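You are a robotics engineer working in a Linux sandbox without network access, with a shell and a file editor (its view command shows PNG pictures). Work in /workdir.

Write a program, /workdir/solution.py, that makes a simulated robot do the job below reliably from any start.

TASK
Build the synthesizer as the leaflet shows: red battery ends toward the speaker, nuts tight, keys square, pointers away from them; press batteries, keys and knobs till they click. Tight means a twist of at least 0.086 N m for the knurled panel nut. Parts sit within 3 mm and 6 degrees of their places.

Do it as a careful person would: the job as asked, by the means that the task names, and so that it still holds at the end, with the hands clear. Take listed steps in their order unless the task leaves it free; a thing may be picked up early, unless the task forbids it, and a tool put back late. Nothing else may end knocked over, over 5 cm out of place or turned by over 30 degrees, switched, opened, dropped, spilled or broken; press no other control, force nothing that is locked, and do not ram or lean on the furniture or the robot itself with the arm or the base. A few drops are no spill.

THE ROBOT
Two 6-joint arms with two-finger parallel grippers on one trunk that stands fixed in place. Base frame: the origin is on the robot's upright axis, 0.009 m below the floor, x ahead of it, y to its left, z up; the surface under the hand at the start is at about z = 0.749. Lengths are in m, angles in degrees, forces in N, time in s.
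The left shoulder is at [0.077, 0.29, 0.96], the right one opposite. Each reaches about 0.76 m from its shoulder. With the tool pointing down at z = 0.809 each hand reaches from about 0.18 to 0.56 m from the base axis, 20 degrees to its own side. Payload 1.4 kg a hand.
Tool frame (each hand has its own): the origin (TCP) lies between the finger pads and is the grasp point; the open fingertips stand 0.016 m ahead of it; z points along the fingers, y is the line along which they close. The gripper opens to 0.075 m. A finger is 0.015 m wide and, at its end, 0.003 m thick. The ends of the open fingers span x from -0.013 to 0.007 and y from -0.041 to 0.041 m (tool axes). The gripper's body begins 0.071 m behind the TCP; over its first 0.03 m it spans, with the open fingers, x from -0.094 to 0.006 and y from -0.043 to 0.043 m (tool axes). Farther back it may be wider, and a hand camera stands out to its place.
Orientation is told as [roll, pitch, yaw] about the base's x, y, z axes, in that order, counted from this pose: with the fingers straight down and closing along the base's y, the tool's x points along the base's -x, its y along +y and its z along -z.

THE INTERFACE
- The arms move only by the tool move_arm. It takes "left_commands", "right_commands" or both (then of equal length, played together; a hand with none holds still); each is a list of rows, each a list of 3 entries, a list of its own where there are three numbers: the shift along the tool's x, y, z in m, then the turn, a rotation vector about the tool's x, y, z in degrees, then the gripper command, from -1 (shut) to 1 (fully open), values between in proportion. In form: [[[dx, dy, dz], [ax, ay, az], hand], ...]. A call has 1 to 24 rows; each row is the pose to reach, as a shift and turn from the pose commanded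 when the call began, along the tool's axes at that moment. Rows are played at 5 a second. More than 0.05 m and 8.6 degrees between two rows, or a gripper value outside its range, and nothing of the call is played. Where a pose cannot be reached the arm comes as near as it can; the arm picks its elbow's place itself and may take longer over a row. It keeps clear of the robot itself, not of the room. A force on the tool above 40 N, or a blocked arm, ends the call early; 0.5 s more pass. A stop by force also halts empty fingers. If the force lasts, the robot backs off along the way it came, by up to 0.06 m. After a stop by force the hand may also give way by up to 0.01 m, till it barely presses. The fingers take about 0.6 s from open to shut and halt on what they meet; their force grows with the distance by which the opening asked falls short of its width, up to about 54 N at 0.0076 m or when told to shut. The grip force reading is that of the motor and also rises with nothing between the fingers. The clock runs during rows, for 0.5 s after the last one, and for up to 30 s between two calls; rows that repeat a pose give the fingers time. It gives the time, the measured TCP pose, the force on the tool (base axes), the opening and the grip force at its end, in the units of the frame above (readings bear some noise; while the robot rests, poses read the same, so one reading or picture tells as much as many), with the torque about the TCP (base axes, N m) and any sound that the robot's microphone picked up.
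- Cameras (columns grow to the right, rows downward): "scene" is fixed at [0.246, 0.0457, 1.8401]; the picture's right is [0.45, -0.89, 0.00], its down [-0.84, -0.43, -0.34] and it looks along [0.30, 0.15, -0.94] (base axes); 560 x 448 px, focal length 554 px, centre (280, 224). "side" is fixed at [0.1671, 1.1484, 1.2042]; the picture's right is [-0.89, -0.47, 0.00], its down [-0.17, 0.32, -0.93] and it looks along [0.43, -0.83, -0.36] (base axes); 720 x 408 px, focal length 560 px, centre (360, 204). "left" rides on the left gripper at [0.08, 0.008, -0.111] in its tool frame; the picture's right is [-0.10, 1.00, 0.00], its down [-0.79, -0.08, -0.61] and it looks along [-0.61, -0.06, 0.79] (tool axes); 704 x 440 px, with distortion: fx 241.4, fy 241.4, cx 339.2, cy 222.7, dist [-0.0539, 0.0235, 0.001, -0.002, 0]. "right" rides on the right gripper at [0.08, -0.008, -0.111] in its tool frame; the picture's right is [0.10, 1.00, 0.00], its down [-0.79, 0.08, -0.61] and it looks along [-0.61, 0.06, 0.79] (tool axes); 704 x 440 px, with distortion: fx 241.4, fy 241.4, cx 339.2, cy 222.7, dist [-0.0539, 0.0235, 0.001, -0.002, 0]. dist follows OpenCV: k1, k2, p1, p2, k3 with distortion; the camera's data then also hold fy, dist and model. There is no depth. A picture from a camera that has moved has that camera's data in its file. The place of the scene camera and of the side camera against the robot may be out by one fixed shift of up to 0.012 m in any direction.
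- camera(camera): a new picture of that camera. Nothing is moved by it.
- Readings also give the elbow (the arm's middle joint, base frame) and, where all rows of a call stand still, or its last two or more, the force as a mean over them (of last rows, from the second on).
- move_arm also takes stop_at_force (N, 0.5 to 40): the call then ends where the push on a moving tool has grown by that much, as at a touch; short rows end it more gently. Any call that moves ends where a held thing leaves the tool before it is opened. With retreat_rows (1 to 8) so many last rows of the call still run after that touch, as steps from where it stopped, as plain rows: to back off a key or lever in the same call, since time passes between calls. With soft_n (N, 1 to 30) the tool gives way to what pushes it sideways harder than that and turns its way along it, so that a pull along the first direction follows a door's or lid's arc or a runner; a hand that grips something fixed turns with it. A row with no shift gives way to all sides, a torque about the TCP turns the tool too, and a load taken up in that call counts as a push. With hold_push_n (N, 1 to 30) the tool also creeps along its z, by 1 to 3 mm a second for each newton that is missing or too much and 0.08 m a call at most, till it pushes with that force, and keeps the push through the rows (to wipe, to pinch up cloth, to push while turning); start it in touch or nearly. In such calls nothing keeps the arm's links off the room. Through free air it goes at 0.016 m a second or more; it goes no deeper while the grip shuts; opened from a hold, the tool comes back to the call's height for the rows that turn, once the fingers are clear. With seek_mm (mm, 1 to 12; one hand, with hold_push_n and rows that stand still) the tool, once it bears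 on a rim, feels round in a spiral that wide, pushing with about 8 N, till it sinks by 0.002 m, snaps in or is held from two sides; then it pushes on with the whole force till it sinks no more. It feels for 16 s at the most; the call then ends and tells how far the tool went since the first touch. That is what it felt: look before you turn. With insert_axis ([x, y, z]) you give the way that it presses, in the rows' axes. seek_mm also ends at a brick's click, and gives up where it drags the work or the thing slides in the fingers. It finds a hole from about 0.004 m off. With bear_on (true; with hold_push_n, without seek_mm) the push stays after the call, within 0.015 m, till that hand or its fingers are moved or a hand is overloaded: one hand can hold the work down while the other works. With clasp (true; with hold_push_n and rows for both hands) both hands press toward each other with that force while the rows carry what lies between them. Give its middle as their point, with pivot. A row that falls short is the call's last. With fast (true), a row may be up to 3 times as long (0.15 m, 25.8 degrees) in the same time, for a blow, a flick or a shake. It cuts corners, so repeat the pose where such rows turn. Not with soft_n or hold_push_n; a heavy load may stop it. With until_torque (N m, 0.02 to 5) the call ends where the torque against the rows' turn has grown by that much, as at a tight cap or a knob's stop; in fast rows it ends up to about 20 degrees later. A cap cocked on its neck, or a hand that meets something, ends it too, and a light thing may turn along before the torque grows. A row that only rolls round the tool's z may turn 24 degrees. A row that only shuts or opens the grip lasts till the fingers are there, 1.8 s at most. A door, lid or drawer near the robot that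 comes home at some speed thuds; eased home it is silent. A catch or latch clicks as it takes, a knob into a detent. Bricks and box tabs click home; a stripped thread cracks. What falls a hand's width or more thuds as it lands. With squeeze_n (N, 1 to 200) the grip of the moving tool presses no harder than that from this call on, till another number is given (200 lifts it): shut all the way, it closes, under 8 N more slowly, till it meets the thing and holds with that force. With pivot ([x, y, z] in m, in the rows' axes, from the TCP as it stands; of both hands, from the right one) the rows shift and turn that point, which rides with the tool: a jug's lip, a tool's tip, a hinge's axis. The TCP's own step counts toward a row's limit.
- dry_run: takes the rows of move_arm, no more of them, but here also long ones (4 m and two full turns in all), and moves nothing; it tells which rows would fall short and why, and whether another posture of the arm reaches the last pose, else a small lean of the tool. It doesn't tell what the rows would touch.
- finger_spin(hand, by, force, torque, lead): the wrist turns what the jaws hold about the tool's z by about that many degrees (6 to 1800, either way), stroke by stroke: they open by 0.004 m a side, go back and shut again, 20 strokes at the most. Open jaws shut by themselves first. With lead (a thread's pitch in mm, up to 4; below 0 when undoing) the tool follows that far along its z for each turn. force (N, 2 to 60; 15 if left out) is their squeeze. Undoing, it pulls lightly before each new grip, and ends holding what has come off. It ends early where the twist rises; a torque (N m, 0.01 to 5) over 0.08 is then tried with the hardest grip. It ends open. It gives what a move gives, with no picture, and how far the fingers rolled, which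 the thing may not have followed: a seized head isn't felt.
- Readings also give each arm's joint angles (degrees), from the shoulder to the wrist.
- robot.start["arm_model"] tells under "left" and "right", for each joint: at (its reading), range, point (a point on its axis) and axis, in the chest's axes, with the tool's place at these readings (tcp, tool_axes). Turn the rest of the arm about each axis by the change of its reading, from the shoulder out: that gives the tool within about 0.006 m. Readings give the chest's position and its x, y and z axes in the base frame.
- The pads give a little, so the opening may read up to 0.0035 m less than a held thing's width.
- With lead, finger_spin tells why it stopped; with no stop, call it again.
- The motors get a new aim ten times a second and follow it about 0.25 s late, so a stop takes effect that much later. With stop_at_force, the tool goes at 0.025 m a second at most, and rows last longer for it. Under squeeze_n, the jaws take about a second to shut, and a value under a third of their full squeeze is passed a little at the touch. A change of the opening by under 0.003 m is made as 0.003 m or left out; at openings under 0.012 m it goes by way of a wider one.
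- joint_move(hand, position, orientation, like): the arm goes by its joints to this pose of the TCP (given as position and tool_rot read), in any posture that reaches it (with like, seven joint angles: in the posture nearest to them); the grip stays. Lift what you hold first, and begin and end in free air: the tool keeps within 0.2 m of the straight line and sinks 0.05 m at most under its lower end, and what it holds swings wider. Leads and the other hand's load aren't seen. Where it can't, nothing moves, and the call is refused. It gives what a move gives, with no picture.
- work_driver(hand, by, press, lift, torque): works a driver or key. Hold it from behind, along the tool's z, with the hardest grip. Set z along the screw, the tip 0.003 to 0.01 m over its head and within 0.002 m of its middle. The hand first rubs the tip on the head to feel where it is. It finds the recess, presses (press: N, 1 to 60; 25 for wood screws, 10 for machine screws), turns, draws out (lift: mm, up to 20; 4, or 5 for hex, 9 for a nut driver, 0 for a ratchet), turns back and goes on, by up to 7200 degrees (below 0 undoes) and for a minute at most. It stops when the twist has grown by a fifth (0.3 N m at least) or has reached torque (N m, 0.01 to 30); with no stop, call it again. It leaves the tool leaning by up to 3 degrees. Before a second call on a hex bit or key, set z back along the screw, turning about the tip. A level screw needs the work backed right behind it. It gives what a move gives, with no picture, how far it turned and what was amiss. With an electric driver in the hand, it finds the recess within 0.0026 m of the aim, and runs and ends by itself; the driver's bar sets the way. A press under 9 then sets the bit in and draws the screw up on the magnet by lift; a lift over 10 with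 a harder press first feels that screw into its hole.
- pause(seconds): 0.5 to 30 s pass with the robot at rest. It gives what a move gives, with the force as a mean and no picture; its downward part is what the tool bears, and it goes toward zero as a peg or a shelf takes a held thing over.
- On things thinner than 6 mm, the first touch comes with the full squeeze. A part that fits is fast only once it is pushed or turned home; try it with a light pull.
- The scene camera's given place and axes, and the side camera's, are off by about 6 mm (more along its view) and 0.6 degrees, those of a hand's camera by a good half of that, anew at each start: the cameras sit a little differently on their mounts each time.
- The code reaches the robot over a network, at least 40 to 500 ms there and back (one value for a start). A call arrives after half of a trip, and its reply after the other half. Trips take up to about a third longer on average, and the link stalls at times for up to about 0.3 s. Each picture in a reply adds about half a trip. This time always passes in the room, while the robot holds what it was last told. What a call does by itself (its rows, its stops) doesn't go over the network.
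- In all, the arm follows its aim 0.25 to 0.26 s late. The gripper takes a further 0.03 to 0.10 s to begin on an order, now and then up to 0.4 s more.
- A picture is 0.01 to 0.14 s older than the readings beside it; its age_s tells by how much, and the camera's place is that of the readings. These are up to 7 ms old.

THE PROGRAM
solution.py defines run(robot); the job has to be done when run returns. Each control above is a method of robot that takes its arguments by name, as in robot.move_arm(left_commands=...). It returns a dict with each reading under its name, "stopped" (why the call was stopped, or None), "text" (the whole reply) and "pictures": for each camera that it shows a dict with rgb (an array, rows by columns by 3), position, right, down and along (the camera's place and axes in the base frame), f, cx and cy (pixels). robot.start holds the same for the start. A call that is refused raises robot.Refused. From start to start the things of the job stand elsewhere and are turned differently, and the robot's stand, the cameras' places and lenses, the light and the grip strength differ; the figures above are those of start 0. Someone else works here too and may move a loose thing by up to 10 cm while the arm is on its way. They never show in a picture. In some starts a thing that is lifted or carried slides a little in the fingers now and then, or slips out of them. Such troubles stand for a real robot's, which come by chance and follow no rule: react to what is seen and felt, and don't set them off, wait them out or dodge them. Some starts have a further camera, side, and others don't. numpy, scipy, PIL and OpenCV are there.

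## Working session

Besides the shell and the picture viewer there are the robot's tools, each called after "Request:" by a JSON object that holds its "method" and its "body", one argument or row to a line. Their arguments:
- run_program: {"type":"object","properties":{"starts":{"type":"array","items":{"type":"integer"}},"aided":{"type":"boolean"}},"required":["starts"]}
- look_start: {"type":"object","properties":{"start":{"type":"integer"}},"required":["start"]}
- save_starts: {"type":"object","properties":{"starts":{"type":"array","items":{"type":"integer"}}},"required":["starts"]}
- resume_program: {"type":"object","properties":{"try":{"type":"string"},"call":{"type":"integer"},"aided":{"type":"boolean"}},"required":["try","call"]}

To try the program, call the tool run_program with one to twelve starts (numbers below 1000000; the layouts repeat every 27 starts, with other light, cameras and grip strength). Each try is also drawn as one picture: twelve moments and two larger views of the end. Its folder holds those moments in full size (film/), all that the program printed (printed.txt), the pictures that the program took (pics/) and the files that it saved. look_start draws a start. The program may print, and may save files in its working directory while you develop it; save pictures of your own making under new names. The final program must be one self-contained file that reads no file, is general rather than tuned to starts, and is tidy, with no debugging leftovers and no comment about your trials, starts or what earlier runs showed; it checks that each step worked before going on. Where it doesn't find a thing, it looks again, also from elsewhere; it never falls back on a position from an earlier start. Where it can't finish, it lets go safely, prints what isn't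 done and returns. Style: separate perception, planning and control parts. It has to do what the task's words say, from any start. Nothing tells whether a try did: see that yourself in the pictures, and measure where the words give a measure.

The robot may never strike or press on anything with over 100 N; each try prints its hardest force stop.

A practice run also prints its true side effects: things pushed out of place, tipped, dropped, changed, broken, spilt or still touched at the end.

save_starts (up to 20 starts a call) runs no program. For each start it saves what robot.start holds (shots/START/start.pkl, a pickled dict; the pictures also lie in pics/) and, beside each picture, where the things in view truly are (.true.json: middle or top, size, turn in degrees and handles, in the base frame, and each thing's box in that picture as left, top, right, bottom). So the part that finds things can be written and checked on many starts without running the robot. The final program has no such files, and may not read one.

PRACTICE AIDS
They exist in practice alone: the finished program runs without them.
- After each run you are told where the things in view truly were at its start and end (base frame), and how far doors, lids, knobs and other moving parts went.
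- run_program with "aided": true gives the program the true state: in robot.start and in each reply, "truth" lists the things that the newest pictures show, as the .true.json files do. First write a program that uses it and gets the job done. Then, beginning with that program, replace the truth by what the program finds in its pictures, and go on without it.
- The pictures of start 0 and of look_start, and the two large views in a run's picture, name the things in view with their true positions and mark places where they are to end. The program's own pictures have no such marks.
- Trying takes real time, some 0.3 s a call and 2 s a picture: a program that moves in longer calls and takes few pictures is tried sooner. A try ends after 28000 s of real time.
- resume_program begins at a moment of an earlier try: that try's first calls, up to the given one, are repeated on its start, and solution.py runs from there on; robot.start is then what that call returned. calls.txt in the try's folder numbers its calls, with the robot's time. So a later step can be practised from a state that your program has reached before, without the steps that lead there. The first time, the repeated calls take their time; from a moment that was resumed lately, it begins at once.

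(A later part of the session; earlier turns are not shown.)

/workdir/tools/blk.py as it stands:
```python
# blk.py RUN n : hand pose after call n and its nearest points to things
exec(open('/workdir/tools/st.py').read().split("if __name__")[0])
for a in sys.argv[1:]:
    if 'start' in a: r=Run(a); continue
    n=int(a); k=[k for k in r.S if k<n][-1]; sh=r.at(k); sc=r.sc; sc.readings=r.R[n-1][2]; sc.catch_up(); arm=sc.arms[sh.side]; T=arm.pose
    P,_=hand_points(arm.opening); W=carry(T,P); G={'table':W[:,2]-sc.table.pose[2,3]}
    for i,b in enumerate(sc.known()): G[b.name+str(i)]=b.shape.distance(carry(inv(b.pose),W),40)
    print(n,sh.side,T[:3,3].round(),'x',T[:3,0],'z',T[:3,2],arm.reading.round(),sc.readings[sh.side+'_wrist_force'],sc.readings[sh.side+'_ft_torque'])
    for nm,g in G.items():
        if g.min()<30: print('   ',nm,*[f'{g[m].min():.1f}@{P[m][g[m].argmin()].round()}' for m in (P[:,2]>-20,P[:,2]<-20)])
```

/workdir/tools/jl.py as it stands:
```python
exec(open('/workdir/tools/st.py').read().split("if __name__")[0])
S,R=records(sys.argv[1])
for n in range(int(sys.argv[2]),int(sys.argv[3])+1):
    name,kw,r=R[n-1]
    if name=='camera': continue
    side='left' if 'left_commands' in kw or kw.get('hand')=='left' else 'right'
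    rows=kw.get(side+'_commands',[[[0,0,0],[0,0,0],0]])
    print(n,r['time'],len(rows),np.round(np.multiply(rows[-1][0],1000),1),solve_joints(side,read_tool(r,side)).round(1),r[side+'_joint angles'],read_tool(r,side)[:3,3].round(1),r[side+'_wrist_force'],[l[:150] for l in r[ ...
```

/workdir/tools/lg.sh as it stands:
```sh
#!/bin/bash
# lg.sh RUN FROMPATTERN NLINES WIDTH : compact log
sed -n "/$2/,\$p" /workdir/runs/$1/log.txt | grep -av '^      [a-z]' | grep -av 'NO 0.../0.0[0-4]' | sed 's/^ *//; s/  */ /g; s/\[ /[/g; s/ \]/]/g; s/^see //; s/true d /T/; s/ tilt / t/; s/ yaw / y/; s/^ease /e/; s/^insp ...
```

Request:
{"method": "run_program", "body": {
  "starts": [49],
  "aided": true
}}

```text
start 49: the program ran to its end; ended at 109 s after 93 calls; force stops 0; side effects: none; picture: runs/022_start49/film.png
truly, at the start (base frame, m): synthesizer plinth middle [0.495, 0.123, 0.764], turned -4.0 degrees; speaker middle [0.621, 0.51, 0.745], turned 134.0 degrees; circuit board middle [0.74, 0.313, 0.761], turned -117.0 degrees; front panel middle [0.65, -0.243, 0.751], turned -105.0 degrees; battery middle [0.535, 0.284, 0.746], turned -53.0 degrees; battery middle [0.694, 0.388, 0.746], turned -151.0 degrees; knurled panel nut middle [0.442, -0.315, 0.746], turned -78.0 degrees; knurled panel nut middle [0.356, -0.111, 0.738], turned 34.0 degrees; key cap middle [0.602, -0.08, 0.738], turned 157.0 degrees; key cap middle [0.619, -0.15, 0.746], turned 113.0 degrees; key cap middle [0.572, -0.222, 0.746], turned -105.0 degrees; key cap middle [0.56, -0.27, 0.746], turned -105.0 degrees; key cap middle [0.547, -0.319, 0.746], turned -105.0 degrees; red knob middle [0.418, -0.236, 0.747], turned 13.0 degrees; yellow knob middle [0.455,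 -0.255, 0.747], turned -67.0 degrees; green knob middle [0.438, -0.185, 0.747], turned 71.0 degrees
truly, at the end (base frame, m): synthesizer plinth middle [0.495, 0.123, 0.764], turned -4.0 degrees; speaker middle [0.621, 0.51, 0.745], turned 134.0 degrees; circuit board middle [0.74, 0.313, 0.761], turned -117.0 degrees; front panel middle [0.65, -0.243, 0.751], turned -105.0 degrees; battery middle [0.535, 0.284, 0.746], turned -53.0 degrees; battery middle [0.694, 0.388, 0.746], turned -151.0 degrees; knurled panel nut middle [0.442, -0.315, 0.746], turned -78.0 degrees; knurled panel nut middle [0.356, -0.111, 0.738], turned 34.0 degrees; key cap middle [0.602, -0.08, 0.738], turned 157.0 degrees; key cap middle [0.619, -0.15, 0.746], turned 113.0 degrees; key cap middle [0.572, -0.222, 0.746], turned -105.0 degrees; key cap middle [0.56, -0.27, 0.746], turned -105.0 degrees; key cap middle [0.547, -0.319, 0.746], turned -105.0 degrees; red knob middle [0.418, -0.236, 0.747], turned 13.0 degrees; yellow knob middle [0.455, -0.255, 0.747], turned -67.0 degrees; green knob middle [0.438, -0.185, 0.747], turned 71.0 degrees
```

```bash
cd /workdir && cat runs/022_start*/log.txt | cut -c1-620
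```

```text
zero z [4.3 4.3 4.3 4.3 4.3 4.3 4.3 4.3 4.3 4.3] el [0.28 0.28 0.28 0.28 0.28 0.28 0.28 0.28 0.28 0.28]
zero4 z [4.3 4.3 4.3 4.3 4.3 4.4 4.4 4.4 4.4 4.4] el [0.28 0.28 0.28 0.28 0.28 0.26 0.26 0.26 0.26 0.26]
grip z [4.8 4.7 4.8 4.7 4.8 4.7 4.8 4.7 4.8 4.7] el [0.19 0.21 0.19 0.21 0.19 0.21 0.19 0.21 0.19 0.21]
pause z [4.7 4.7 4.7 4.7 4.7 4.7 4.7 4.7 4.7 4.7] el [0.21 0.21 0.21 0.21 0.21 0.21 0.21 0.21 0.21 0.21]
same z [4.7 4.7 4.7 4.7 4.7 4.7 4.7 4.7 4.7 4.7] el [0.21 0.21 0.21 0.21 0.21 0.21 0.21 0.21 0.21 0.21]
tiny z [4.7 4.7 4.7 0.9 0.5 0.6 0.6 0.6 0.6 0.6] el [0.21 0.21 0.21 0.63 0.81 0.79 0.79 0.79 0.79 0.79]
roll z [ 0.6  4.8  4.1  3.9 -1.  -2.5  0.9  1.   1.2  5.8] el [ 0.79  0.02  0.54  0.28  0.59  0.76  0.43  0.31  0.17 -0.36]
roll+3 z [ 5.6 -3.6 -3.9 -5.7 -5.8  0.1 -2.  -0.4 -0.9 -0.6] el [-0.4   1.    1.34  1.3   1.57  0.66  0.74  0.19  0.39  0.8 ]
other z [-0.6 -0.6 -0.6 -0.6 -0.6 -0.6 -0.6 -0.6 -0.6 -0.6] el [0.8 0.8 0.8 0.8 0.8 0.8 0.8 0.8 0.8 0.8]
mem 97 cpu 0 calls 93 time 108.4
```

```bash
cd /workdir && rm -rf runs/02[012]*; tools/lg.sh 019_start33 'install circuit' 32 500; echo; tools/lg.sh 019_start30 'install front' 18 500
```

```text
> install circuit board #160 t352; 
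> inspect circuit board #160 t352; in table [527.6 687.4 16.3] [-83.1 -6.9 -0.1][T[-15.4 5.4 6.3] y0.9 t7]; 
> pick circuit board Move(6.2 left w13 t30 x45 final to [312. 276. 783.] -90) #166 t363; #169 board 0.54/0.75; e8 [0.9 3. 3.6] ; e8 [2.4 -2.3 -0.2] ; e8 [3. 0.5 5.9] ; #173 board 0.53/0.65; e8 [0.3 3.1 0.7] ; e8 [0.8 -0.4 3.7] ; e8 [-0.6 2.4 7.5] ; 
!! pick Setback the fingers don't get down #176; 
> inspect circuit board #178 t396; in table [532.3 698. 15.2] [-83.4 -6.9 -0.][T[-16.7 5. 6.] y0.6 t7]; 
> pick circuit board Move(6.8 left w6 t40 x3 relay to [484. 300. 741.] -60) #184 t407; #186 board 0.65/0.91; e8 [-3. 0.5 -0.6] ; #189 board 0.60/0.88; grip 4.6 ; 
> lay circuit board Move(6.8 left w6 t40 x3 relay to [484. 300. 741.] -60) #192 t425; #194 board 0.65/0.82; see_load [1.7 -0.1 -0.1 -0.3 0.1 -0.3]; e5 [1.9 -1.3 1.6] ; 
> inspect circuit board #197 t437; in table [485.1 299.1 0.3] [-59.8 0. -0.3][T[-11.9 7.1 6.1] y1.2 t0]; 
> pick circuit board Move(0.5 left w13 t0 x0 final to [312. 275. 783.] -90) #203 t449; #205 board 0.71/0.86; e8 [-2.7 -1. -1.2] ; #209 board 0.72/0.81; e8 [-2.1 -0.6 -1.1] ; e8 [-2. -0.9 -1.5] ; grip 13.2 ; 
> fit circuit board Move(0.5 left w13 t0 x0 final to [312. 275. 783.] -90) #213 t474; #215 plinth 0.63/0.77; e8 [-1.6 -1.1 -1.6] ; e8 [-1.8 -0.5 -2.1] ; e8 [-1.8 0.6 -1.9] ; #219 board 0.62/0.77; see_load [-0.9 0.1 -1.3 -0. 0.3 -0.1]; #219 plinth 0.60/0.46; e2 [-0.3 0.3 2.5] o0; fit False ; #224 board 0.59/0.80; #224 plinth 0.63/0.31; #224 board 0.58/0.81; sits True [-0.2 -0.4 -0.3 -0.3 -0. 0.1] [T[-13.3 3.5 5.8] y0.1 t0]; sits True [-0.2 -0.4 -0.3 -0.3 -0. 0.1] [T[-13.3 3.5 5.8] y0.1 t0]; sits 
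> install front panel #224 t498; 
> inspect front panel #224 t498; in table [648.6 34.4 17.4] [-82. 0.2 -0.9][T[-10.4 7.4 4.7] y1.0 t0]; 
> drag front panel Move(4.2 left w0 t45 x-63 relay to [640. 38. 758.] -74) #230 t509; #232 panel 0.74/1.00; #234 panel 0.64/1.00; e3 [4.5 -2.9 6.1] ; 
> inspect front panel #239 t531; in table [636.9 38. 17.6] [-77.5 0.3 -0.9][T[-10.1 8. 4.8] y0.5 t0]; 
> pick front panel Move(7.0 left w58 t25 x-64 final to [312. 275. 792.] -90) #245 t540; #247 panel 0.75/0.83; e8 [-0.6 -1.3 -3.7] ; e8 [-1.5 0.9 -2.] ; #251 panel 0.61/0.66; e8 [4.5 -2.4 10.4] ; e8 [2.9 -2.3 8.4] ; e8 [3. -1.4 11.] ; e8 [4. -2.6 12.7] ; 
!! pick Setback the fingers don't get down #255; 
> inspect front panel #257 t574; in table [636.9 37.5 17.7] [-77.3 0.3 -0.9][T[-9.1 7.5 4.7] y0.7 t0]; 
> pick front panel Move(9.5 left w58 t45 x-26 relay to [312. 263. 807.] -90) #264 t588; #266 panel 0.58/0.77; 
!! pick Setback out of reach #266; 
> inspect front panel #268 t597; in table [636.9 37.6 17.8] [-77.3 0.3 -0.9][T[-9.1 7.6 4.8] y0.7 t0]; 
> drag front panel Move(3.0 left w0 t40 x-63 relay to [629. 41. 758.] -69) #274 t606; #276 panel 0.78/0.98; e8 [3.6 -1.1 4.9] ; e8 [1.1 -1.1 2.3] ; #280 panel 0.70/1.00; e3 [4.6 -3.3 6.8] ; 
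> inspect front panel #285 t634; in table [631.9 43. 17.8] [-66.9 0.4 -0.8][T[-11.1 7. 4.9] y1.1 t0]; 
> pick front panel Move(9.1 left w58 t45 x-26 relay to [312. 263. 807.] -90) #291 t644; #293 panel 0.70/0.78; e8 [3.4 0.6 5.5] ; e8 [3.1 -1.2 6.3] ; e8 [0.8 -0.8 3.7] ; #297 panel 0.68/0.87; e8 [2.4 -0.7 3.8] ; e8 [0.3 -3.3 2.6] ; e8 [0.5 -1.6 1.3] ; grip 57.2 ; 
> lay front panel Move(9.1 left w58 t45 x-26 relay to [312. 263. 807.] -90) #302 t675; #304 panel 0.60/0.95; see_load [-3. -0. 0.3 -0.5 -0.1 0.1]; e5 [0.7 -0.4 0.4] ; 
> inspect front panel #307 t687; in table [312.7 260.8 65.9] [-89.5 -0. 2.3][T[-12.3 3.8 4.9] y0.5 t2]; sits False [14.4 1. 14.2 2.3 -0. 0.4] [T[-12.3 3.8 4.9] y0.5 t2]; 
> pick front panel Move(0.5 left w58 t5 x1 final to [312. 275. 792.] -90) #313 t695; #315 panel 0.77/0.90; #317 panel 0.87/0.85; grip 57.2 ; 
> fit front panel Move(0.5 left w58 t5 x1 final to [312. 275. 792.] -90) #321 t716; #323 board 0.78/0.38; e8 [0.4 -0.7 -1.8] ; #327 panel 0.79/0.78; see_load [-0.2 0. 0. -0.1 -0. 0.]; e2 [1.1 -0.2 2.6] o0; fit False ; #332 panel 0.70/0.83; #332 board 0.77/0.12; #332 plinth 0.88/0.12; #332 panel 0.70/0.84; sits True [-0.1 -0.7 0.7 -1.2 0.4 0.] [T[-13.1 4.2 6.4] y1.2 t0]; sits True [-0.1 -0.7 0.7 -1.2 0.4 0.] [T[-13.1 4.2 6.4] y1.2 t0]; sits True [-0.1 -0.7 0.7 -1.2 0.4 0.] [T[-13.1 4.2 6.4] y1.2 
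> install nut #332 t739; 
> inspect nut #332 t739; sight nut 0 0.63@398,62,t90 0.55@398,62,t90; in table [398.1 61.9 8.3] [-154.3 90. 19.6][T[-8.9 2.9 5.9] y109.7 t90]; 
> pick nut Move(4.3 left w18 t50 x-9 relay to [412. 300. 747.] 90) #338 t749; #340 nut 0.55/0.71; #342 nut 0.51/0.72; e8 [-0.8 1.7 -1.2] ; grip 14.6 ; 
> lay nut Move(4.3 left w18 t50 x-9 relay to [412. 300. 747.] 90) #347 t774; #350 nut 0.57/0.47; see_load [-1. 0.1 0.1 0.2 -0. 0.4]; e5 [0.9 -0.3 1.6] ; 


> install front panel #199 t481; 
> inspect front panel #199 t481; in table [593.7 -192.6 19.2] [-99.1 0.1 -2.][T[-3.3 -3.6 5.8] y-0.1 t0]; 
> pick front panel Move(3.9 right w58 t30 x24 relay to [347. 158. 816.] -90) #207 t500; #209 panel 0.73/0.84; e8 [2. -0.3 0.3] ; #212 panel 0.72/0.86; grip 57.1 ; 
> lay front panel Move(3.9 right w58 t30 x24 relay to [347. 158. 816.] -90) #215 t521; #217 panel 0.84/0.86; see_load [0.2 0.3 0.9 1.4 0.1 -0.9]; e5 [0.6 -1.3 -0.7] ; 
> inspect front panel #220 t532; in table [347.9 158.4 66.1] [-89.5 -0.2 2.6][T[-2.1 -0.6 4.7] y0.5 t2]; sits False [11.8 0.9 14.4 2.6 -0.2 0.1] [T[-2.1 -0.6 4.7] y0.5 t2]; 
> pick front panel Move(0.2 left w58 t0 x0 final to [347. 170. 801.] -90) #228 t551; #230 panel 0.79/0.90; e8 [-1. 2. -0.5] ; e8 [-1.6 1.7 -0.7] ; #234 panel 0.84/0.86; grip 57.2 ; 
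> fit front panel Move(0.2 left w58 t0 x0 final to [347. 170. 801.] -90) #237 t577; #239 board 0.81/0.39; e8 [-1.2 2.1 -0.9] ; #243 panel 0.85/0.79; see_load [0.2 0.1 0.7 -0.2 0. 0.2]; e2 [1.1 0.5 2.7] o0; fit False ; #248 panel 0.78/0.84; #248 board 0.74/0.12; #248 plinth 0.87/0.13; #248 panel 0.80/0.83; sits True [-0.4 -0.6 0.5 -1.4 0.2 0.1] [T[-2.8 -0.2 4.8] y0.3 t0]; sits True [-0.4 -0.6 0.5 -1.4 0.2 0.1] [T[-2.8 -0.2 4.8] y0.3 t0]; sits True [-0.4 -0.6 0.5 -1.4 0.2 0.1] [T[-2.8 -0.2 4.8] y0
> install nut #248 t602; 
> inspect nut #248 t602; sight nut 0 0.96@444,-47,t0 0.78@444,-47,t0; in table [443.8 -46.6 14.4] [2.9 -0. 0.][T[-2.2 -1.6 4.6] y-74.1 t0]; 
> pick nut Move(1.4 left w18 t0 x0 final to [346. 289. 810.] 150) #254 t612; #257 nut 0.67/0.71; e8 [-0.3 0.8 3.7] ; e8 [-0.2 0.3 -3.4] ; #261 nut 0.69/0.71; e8 [0.3 -0.7 2.9] ; e8 [1.3 -2. 5.6] ; 
!! pick Setback the fingers don't get down #263; 
> inspect nut #265 t649; sight nut 0 0.91@444,-47,t0 0.73@444,-46,t0; in table [443.9 -46.6 14.3] [1. -0. -0.1][T[-2.1 -1.6 4.7] y-76.0 t0]; 
> pick nut Move(1.4 left w18 t0 x0 final to [346. 289. 811.] -60) #271 t660; #273 nut 0.65/0.72; e8 [1.3 -0.2 1.6] ; e8 [0.4 0.5 3.4] ; #277 nut 0.59/0.72; grip 14.9 ; 
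> fit nut Move(1.4 left w18 t0 x0 final to [346. 289. 811.] -60) #280 t688; #282 panel 0.70/0.86; #282 board 0.65/0.27; #282 plinth 0.72/0.30; #285 nut 0.76/0.45; see_load [-0.6 -0.1 0.5 -0.1 1.6 0.]; #285 panel 0.71/0.85; #285 board 0.63/0.29; #285 plinth 0.70/0.29; e2 [1. -0.2 5.8] o0; fit False ; #289 panel 0.74/0.88; #289 board 0.66/0.29; #289 plinth 0.73/0.29; #289 nut 0.59/0.71; sits True [-0.2 1.5 1.5 1.8 1.9 29.5] [T[-1.1 -0.3 1.] y-82.2 t0]; sits True [-0.2 1.5 1.5 1.8 1.9 29.5] [T[-1.1
> tighten nut #289 t710; #291 panel 0.70/0.25; #291 plinth 0.92/0.06; grip 15.1 ; #297 panel 0.74/0.20; #297 plinth 0.92/0.05; grip 15.4 ; #303 panel 0.72/0.19; #303 plinth 0.92/0.05; grip 15.4 ; #309 panel 0.70/0.19; #309 plinth 0.93/0.05; grip 15.4 ; #315 panel 0.73/0.20; #315 plinth 0.92/0.05; grip 15.4 ; #321 panel 0.70/0.20; #321 plinth 0.93/0.05; grip 15.4 ; #327 panel 0.71/0.19; #327 plinth 0.93/0.05; grip 15.4 ; #333 panel 0.71/0.19; #333 plinth 0.93/0.05; grip 15.4 ; #339 panel 0.71/0.1
> install nut #381 t975; 
> inspect nut #381 t975; sight nut 0 0.80@439,-162,t0 0.76@439,-162,t0; in table [438.6 -162.2 14.2] [7.5 0.1 0.1][T[-2.4 -2.2 4.6] y-134.5 t0]; 
```

```bash
cd /workdir && for s in 33 30 36; do tools/lg.sh 019_start$s 'install' 900 420 | grep -a -B3 -A2 '^!!.*passed its limit'; echo; done
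```

```text
> inspect key #962 t2215; sight key 0 0.77@586,-78,t0 0.19@672,-88,t90; in table [585.8 -77.9 14.5] [97.4 -0. 0.][T[-6.2 5.1 5.7] y-179.6 t0]; 
> pick key Move(3.8 right w18 t40 x0 relay to [316. 12. 748.] 180) #969 t2229; #971 key 0.60/1.00; e8 [0.6 -0.8 3.2] ; #975 key 0.56/1.00; grip 17.0 ; 
> lay key Move(3.8 right w18 t40 x0 relay to [316. 12. 748.] 180) #978 t2251; #980 key 0.63/0.49; see_load [1.1 -0.1 -1. -0.5 -1. 1.]; # 981 move_arm 2258.3 the force on the tool passed its limit at 40 N (the readings []; 
!! lay Setback stopped in row 10 (right hand): the force on the tool passed its limit at 40 N (the readings are from after the stop); the commanded pose is now the measured one #981; 
> lay key Move(0.0 right w18 t40 x0 relay to [584. -80. 756.] 98) #982 t2260; #986 key 0.61/0.54; see_load [1.5 -0.3 -0.8 -0.4 -1.6 -0.2]; e5 [-0. 0.2 1.6] ; 
> inspect key #989 t2273; sight key 0 0.69@585,-79,t0 0.14@578,-100,t0; in table [585.2 -78.6 14.5] [7.4 0. 0.][T[-6.8 5.4 5.6] y90.4 t0]; 

> inspect key #701 t1796; sight key 0 0.55@518,-123,t0 0.41@572,-49,t0; in table [518.3 -123.3 24.8] [-10.6 -0.1 -0.1][T[-7.7 3.7 15.6] y88.4 t0]; 
> pick key Move(2.6 right w18 t10 x-2 relay to [304. -12. 756.] 90) #707 t1806; #710 key 0.77/1.00; #712 key 0.68/1.00; e8 [-1.2 -0.9 -3.1] ; e8 [0.7 0.8 2.] ; e8 [-1.1 -1. -3.1] ; grip 16.7 ; 
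> lay key Move(2.6 right w18 t10 x-2 relay to [304. -12. 756.] 90) #718 t1841; #720 key 0.55/0.46; see_load [-5.4 -0. 2.2 0.1 7.9 -0.1]; # 721 move_arm 1848.8 the force on the tool passed its limit at 40 N (the readings []; 
!! lay Setback stopped in row 8 (right hand): the force on the tool passed its limit at 40 N (the readings are from after the stop); the commanded pose is now the measured one #721; 
> lay key Move(0.0 right w18 t10 x-2 relay to [517. -127. 774.] -9) #722 t1850; #726 key 0.43/0.40; see_load [-3.1 -0. -12.7 -0.1 4.7 -0.]; e5 [3.6 1.7 8.9] ; 
> inspect key #729 t1866; sight key 0 0.55@535,-190,t0 0.43@527,-126,t0; in table [535.5 -189.6 23.9] [9.9 -0.2 -0.1][T[-5.5 0.4 14.6] y-0.1 t0]; 

> install blue knob #820 t2223; 
> inspect blue knob #820 t2223; sight blue knob 0 0.81@383,-283,t89; in table [383.4 -283.1 9.7] [-98.7 -21.9 89.]; 
> pick blue knob Move(4.5 right w18 t50 x2 relay to [328. -24. 745.] -120) #827 t2239; #829 knob 0.71/1.00; #832 knob 0.68/1.00; # 833 move_arm 2254.3 the force on the tool passed its limit at 40 N (the readings []; 
!! pick Setback stopped in row 4 (right hand): the force on the tool passed its limit at 40 N (the readings are from after the stop); the commanded pose is now the measured one #833; 
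> inspect blue knob #835 t2257; sight blue knob 0 0.75@384,-283,t89; in table [383.6 -283. 9.3] [-98.7 -22.8 89.]; 
> pick blue knob Move(7.3 right w18 t60 x5 relay to [328. -24. 745.] -120) #843 t2270; #845 knob 0.75/1.00; #847 knob 0.68/1.00; grip 16.5 ; 
```

```bash
cd /workdir && python tools/blk.py 019_start33 979 981 019_start30 719 721 019_start36 831 833; python tools/jl.py 019_start33 979 981; python tools/jl.py 019_start36 830 834;  tools/lg.sh 019_start30 'inspect key #701' 60 330 | grep -av '^> install'
```

```text
979 right [318.   4. 798.] x [ 0.   -0.79 -0.62] z [ 0.01  0.62 -0.79] [ 40.  30. 118.   8. -29. -40.] [0.4, 0.3, 0.4] [0.0, 0.03, -0.02]
981 right [314.   6. 760.] x [ 0.   -0.79 -0.61] z [ 0.    0.61 -0.79] [ 40.  36. 119.   2. -29. -40.] [0.2, -0.2, 0.3] [0.01, 0.01, -0.02]
    table 3.8@[ 6. 11. 14.] 32.0@[  5.  20. -21.]
    key17 -0.5@[-5.  8. 14.] 15.8@[  5.  10. -21.]
719 right [306. -13. 808.] x [-0.01 -0.98 -0.19] z [ 0.01  0.19 -0.98] [ 53.  30. 106.  30.  -5. -32.] [-0.3, 0.6, 0.7] [0.03, -0.03, 0.02]
    nut8 40.0@[ 6.  8. 14.] 28.8@[-45. -19. -30.]
721 right [303. -13. 773.] x [ 0.   -0.98 -0.18] z [ 0.    0.18 -0.98] [ 54.  34. 108.  24.  -5. -33.] [0.4, 0.5, -0.7] [0.01, 0.02, -0.02]
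    table 7.9@[ 6. 11. 14.] 42.8@[  5.  19. -21.]
    plinth2 36.9@[-23. -13.  -6.] 28.9@[-54. -21. -40.]
    circuit board6 34.7@[-29. -14. -13.] 21.7@[-45. -19. -30.]
    front panel7 34.9@[-29. -14. -13.] 17.6@[-54. -11. -40.]
    nut8 40.0@[ 6.  8. 14.] 16.2@[-64. -24. -50.]
    key18 -0.6@[-7.  8. 12.] 21.2@[  5.  10. -21.]
831 right [ 376. -280.  773.] x [-0.78  0.05 -0.62] z [ 0.6  -0.19 -0.78] [ 13.  16. 151. -22.  20.  11.] [-0.3, -0.2, 0.3] [-0.02, 0.02, -0.01]
    table 18.4@[ 6. 18. 14.] 45.1@[  5.  26. -21.]
    right tray1 17.1@[-5. 17. 14.] 40.0@[  5.  16. -21.]
    blue knob13 9.1@[ 6. 15. 12.] 25.1@[  5. -16. -21.]
833 right [ 375. -279.  756.] x [-0.79  0.05 -0.61] z [ 0.59 -0.2  -0.78] [ 13.  21. 151. -26.  21.  12.] [-1.2, 0.4, 3.8] [0.1, 0.02, 0.02]
    table 1.4@[ 6. 18. 14.] 28.3@[  5.  26. -21.]
    right tray1 15.1@[-13.  18.   5.] 33.0@[-15.  25. -21.]
    blue knob13 5.8@[ -5. -15.  14.] 17.9@[  5.  16. -21.]
979 2255.6 18 [ 204.5  109.7 -147.1] [ 39.5  29.9 118.4   8.4 -29.  -40. ] [39.6, 30.0, 0.0, 118.4, 8.3, 61.0, -40.0] [327.2  -7.1 784.2] [0.4, 0.3, 0.4] ["right joints allow a turn about the tool's z of: [160.0, -70.0]"]
981 2258.3 21 [21.3 -3.5 29.1] [ 40.1  36.4 119.1   1.6 -28.9 -39.7] [40.1, 36.4, 0.0, 119.1, 1.7, 61.1, -39.7] [324.1  -4.8 746.5] [0.2, -0.2, 0.3] ["right joints allow a turn about the tool's z of: [160.0, -80.0]", 'stops so far: 1, the hardest at 40 N', 'stopped in row 10 (right hand): the force on the tool passed its limit at 40 N (the readings are from after the stop); the commanded pose is now the m']
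830 2248.4 16 [11.9  3.2 14.2] [ 13.1  16.5 150.9 -21.8  20.5  11.5] [13.0, 16.5, 0.0, 150.8, -21.8, 110.5, 11.5] [ 367.  -279.9  771. ] [-1.4, -0.1, -0.2] ["right joints allow a turn about the tool's z of: [110.0, -140.0]"]
831 2252.1 14 [-0.6 -0.2  0.2] [ 13.   16.5 150.8 -21.9  20.4  11.2] [13.0, 16.5, 0.0, 150.8, -21.9, 110.5, 11.3] [ 367.9 -280.4  771.5] [-0.3, -0.2, 0.3] ["right joints allow a turn about the tool's z of: [110.0, -140.0]"]
833 2254.3 15 [10.6  3.2 11.2] [ 13.2  21.3 150.5 -25.5  20.9  11.7] [13.2, 21.3, 0.0, 150.5, -25.4, 110.9, 11.7] [ 366.8 -280.2  754.5] [-1.2, 0.4, 3.8] ["right joints allow a turn about the tool's z of: [110.0, -140.0]", 'stops so far: 1, the hardest at 40 N', 'stopped in row 4 (right hand): the force on the tool passed its limit at 40 N (the readings are from after the stop); the commanded pose is now the me']
834 2255.5 2 [0. 0. 0.] [ 13.2  21.3 150.5 -25.5  20.9  11.7] [13.2, 21.3, 0.0, 150.5, -25.5, 110.9, 11.7] [ 366.8 -280.2  754.5] [-0.7, 0.1, 2.9] ["right joints allow a turn about the tool's z of: [110.0, -140.0]", 'stops so far: 1, the hardest at 40 N']
```

```bash
cd /workdir && tools/lg.sh 019_start30 'install key' 90 300 | grep -av '^> install\|^> fit'; python tools/st.py 019_start30 703 705 707 710
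```

```text
> inspect key #701 t1796; sight key 0 0.55@518,-123,t0 0.41@572,-49,t0; in table [518.3 -123.3 24.8] [-10.6 -0.1 -0.1][T[-7.7 3.7 15.6] y88.4 t0]; 
> pick key Move(2.6 right w18 t10 x-2 relay to [304. -12. 756.] 90) #707 t1806; #710 key 0.77/1.00; #712 key 0.68/1.00; e8 [-1.2 -0.9 -3.1] ; e8 [0.7 0.8 2.] ; e8 [-1.1 -1. -3.1] ; grip 16.7 ; 
> lay key Move(2.6 right w18 t10 x-2 relay to [304. -12. 756.] 90) #718 t1841; #720 key 0.55/0.46; see_load [-5.4 -0. 2.2 0.1 7.9 -0.1]; # 721 move_arm 1848.8 the force on the tool passed its limit at 40 N (the readings []; 
!! lay Setback stopped in row 8 (right hand): the force on the tool passed its limit at 40 N (the readings are from after the stop); the commanded pose is now the measured one #721; 
> lay key Move(0.0 right w18 t10 x-2 relay to [517. -127. 774.] -9) #722 t1850; #726 key 0.43/0.40; see_load [-3.1 -0. -12.7 -0.1 4.7 -0.]; e5 [3.6 1.7 8.9] ; 
> inspect key #729 t1866; sight key 0 0.55@535,-190,t0 0.43@527,-126,t0; in table [535.5 -189.6 23.9] [9.9 -0.2 -0.1][T[-5.5 0.4 14.6] y-0.1 t0]; 
> pick key Move(2.5 right w18 t0 x0 relay to [304. -12. 756.] -90) #735 t1876; #737 key 0.81/1.00; e8 [-1.1 -2.2 0.1] ; #741 key 0.81/1.00; grip 16.7 ; 
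> lay key Move(2.5 right w18 t0 x0 relay to [304. -12. 756.] -90) #744 t1901; #746 key 0.72/0.51; see_load [-0.6 0.1 0.2 -0.1 3.3 0.8]; e5 [0.3 0.4 6.5] ; 
> inspect key #749 t1915; sight key 0 0.84@308,-12,t0 -0.14@400,76,t0; in table [308.2 -11.5 6.1] [0. -0. -0.3][T[-3.8 -0.5 4.8] y90.0 t0]; 
> pick key Move(0.3 left w18 t0 x0 final to [334. 253. 813.] 89) #755 t1924; #761 key 0.67/1.00; #763 key 0.71/1.00; e8 [-0.5 1.3 -1.6] ; grip 17.3 ; 
> inspect key #783 t2000; sight key 0 0.85@547,-96,t0 0.40@569,-47,t0; in table [547.5 -95.8 14.5] [-32.7 -0.1 -0.4][T[-1.5 -2.8 5.1] y-89.7 t0]; 
> pick key Move(2.9 right w18 t20 x-0 relay to [304. -12. 756.] 0) #790 t2016; #792 key 0.87/1.00; #794 key 0.78/1.00; grip 17.2 ; 
> lay key Move(2.9 right w18 t20 x-0 relay to [304. -12. 756.] 0) #797 t2033; #799 key 0.67/0.50; see_load [-0.1 0.1 -0.6 -0. 1.7 0.7]; e5 [-1.3 -0.6 -0.1] ; 
> inspect key #802 t2045; sight key 0 0.81@301,-13,t0 0.19@155,-119,t90; in table [300.9 -12.8 6.] [90.9 -0. 0.1][T[-3.1 -0.8 4.6] y0.9 t0]; 
> pick key Move(0.3 left w18 t0 x0 final to [333. 212. 813.] 89) #808 t2056; #812 key 0.78/1.00; #815 key 0.65/1.00; grip 17.3 ; 
> inspect key #833 t2123; sight key 0 0.85@530,-127,t0 0.41@568,-47,t0; in table [530.1 -127. 14.3] [-8.4 -0.1 -0.4][T[-1.9 -3. 4.8] y89.6 t0]; 
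> pick key Move(2.7 right w18 t10 x-2 relay to [304. -12. 756.] 90) #840 t2138; #842 key 0.76/1.00; e8 [1.7 1.1 3.4] ; #845 key 0.51/1.00; grip 17.2 ; 
> lay key Move(2.7 right w18 t10 x-2 relay to [304. -12. 756.] 90) #848 t2160; #850 key 0.45/0.50; see_load [-1.4 -0. 0.5 -0.7 4.1 1.6]; e5 [-0.3 -0. -0.1] ; 
> inspect key #853 t2174; sight key 0 0.81@302,-11,t0 0.11@155,-117,t90; in table [302. -11.3 6.1] [0.2 0. -0.4][T[-4. -1.3 4.6] y0.2 t0]; 
> pick key Move(0.3 left w18 t0 x0 final to [333. 172. 813.] -1) #859 t2186; #863 key 0.73/1.00; #866 key 0.65/1.00; grip 17.3 ; 
> inspect key #884 t2252; sight key 0 0.60@504,-226,t0 0.02@540,-193,t0; in table [504. -225.7 25.6] [80.3 0.3 0.2][T[-6. 0.3 16.1] y179.3 t0]; 
> pick key Move(2.0 right w18 t0 x0 final to [329. 136. 813.] 179) #891 t2268; #893 key 0.84/1.00; e8 [-2.5 -1.9 -2.8] ; #897 key 0.79/1.00; e8 [-2.2 -0.3 -1.4] ; grip 16.7 ; # 902 move_arm 2299.3 the held thing left the tool; the commanded pose is now the []; 
!! pick Setback stopped in row 2 (right hand): the held thing left the tool; the commanded pose is now the measured one #902; 
> inspect key #905 t2303; sight key 0 0.54@519,-238,t0 0.41@519,-238,t0; in table [519.3 -238.3 14.5] [-9.2 -0.1 -0.2][T[-3.7 -3.3 5.] y89.8 t0]; 
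> pick key Move(2.2 right w18 t0 x0 final to [330. 137. 813.] 179) #913 t2318; #915 key 0.94/0.43; #917 key 0.65/0.44; grip 17.3 ; 
> inspect key #941 t2403; sight key 0 0.02@515,-237,t0 -0.15@532,-212,t0; sight key 51 -0.10@515,-237,t0; 
> survey #948 t2419; sight key 0 0.59@570,-48,t0 0.05@247,-478,t0; survey ; sight key 0 0.55@569,-47,t0 0.09@584,-75,t0; in table [569.2 -47.3 6.5] [-29.4 0.1 0.3][T[-1.8 -3.3 1.2] y1.6 t41]; 
> pick key Move(25.2 right w18 t20 x-0 relay to [304. -12. 756.] 0) #998 t2501; #1000 key 0.55/0.85; e8 [1.6 -0.1 -3.] ; e8 [2.5 1.4 6.5] ; #1004 key 0.48/0.76; e8 [4.6 0.5 7.] ; e8 [5.5 0.7 9.8] ; 
!! pick Setback the fingers don't get down #1006; 
> inspect key #1008 t2527; sight key 0 0.41@566,-46,t0 0.41@566,-47,t0; sight key 51 0.29@565,-48,t0; in table [566.4 -46.4 6.5] [-27.3 0.1 -0.][T[-2.6 -3.4 1.2] y0.7 t36]; 
> pick key Move(21.0 right w18 t20 x-0 relay to [304. -12. 756.] 0) #1014 t2538; #1016 key 0.46/0.76; e8 [0.2 -1.8 -5.2] ; e8 [0.2 -0.8 -2.2] ; e8 [1.3 -0.4 2.4] ; #1020 key 0.48/0.77; e8 [4.3 -0.8 6.6] ; e8 [4. 0.8 10.4] ; 
!! pick Setback the fingers don't get down #1022; 
> inspect key #1024 t2565; sight key 0 0.38@566,-47,t10 0.14@594,-77,t0; sight key 51; in table [565.7 -47.4 10.6] [65.7 -9.6 2.9][T[-4.3 -4.4 5.4] y91.7 t35]; 
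> pick key Move(24.7 right w18 t20 x-4 relay to [304. -12. 756.] 90) #1030 t2576; #1032 key 0.54/0.74; #1036 key 0.63/0.72; e8 [3.2 0.4 6.2] ; e8 [5.7 1.2 9.] ; 
!! pick Setback the fingers don't get down #1038; 
> inspect key #1040 t2603; sight key 0 0.50@567,-44,t29 0.33@566,-44,t0; in table [567. -44.4 9.] [65.1 29. -1.4][T[-2. -2.4 3.8] y89.1 t32]; 
> pick key Move(14.9 right w18 t70 x-11 relay to [292. -12. 756.] 120) #1046 t2615; #1048 key 0.37/1.00; #1050 key 0.70/0.88; grip 17.3 ; 
> lay key Move(14.9 right w18 t70 x-11 relay to [292. -12. 756.] 120) #1053 t2632; #1055 key 0.63/0.34; see_load [5.2 -0.1 -6.3 -0.6 -10.5 0.8]; e5 [1.6 1.9 4.8] ; 
> inspect key #1058 t2643; sight key 0 0.82@295,-19,t0 0.06@303,-12,t90; in table [294.7 -19.4 6.] [31.6 0.1 -0.][T[-4.3 -1.4 4.8] y-1.4 t0]; 
> pick key Move(0.3 left w18 t0 x0 final to [331. 92. 813.] -1) #1065 t2658; #1069 key 0.76/1.00; #1071 key 0.66/1.00; grip 17.3 ; 
> amiss #1087 t2716; sits True [-0.1 -0.1 0.3 0.4 1.7 2.1] [T[-2.8 -1.1 4.8] y-96.8 t0]; sits True [-0.1 -1.1 0.7 0.6 -0.5 2.4] [T[-3.3 -1.1 4.8] y-113.8 t0]; sits True [-0.4 0.1 0.2 0.9 -0.4 3.6] [T[-2.7 -1.3 4.8] y-2.8 t0]; sits True [-0.2 0. 0.6 1.5 -0.1 1.8] [T[-2.2 -1.3 4.8] y-0.8 t0]; sits Tru
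LEFT 0; mem 323 cpu 132 calls 1096 time 2737.5; 
```

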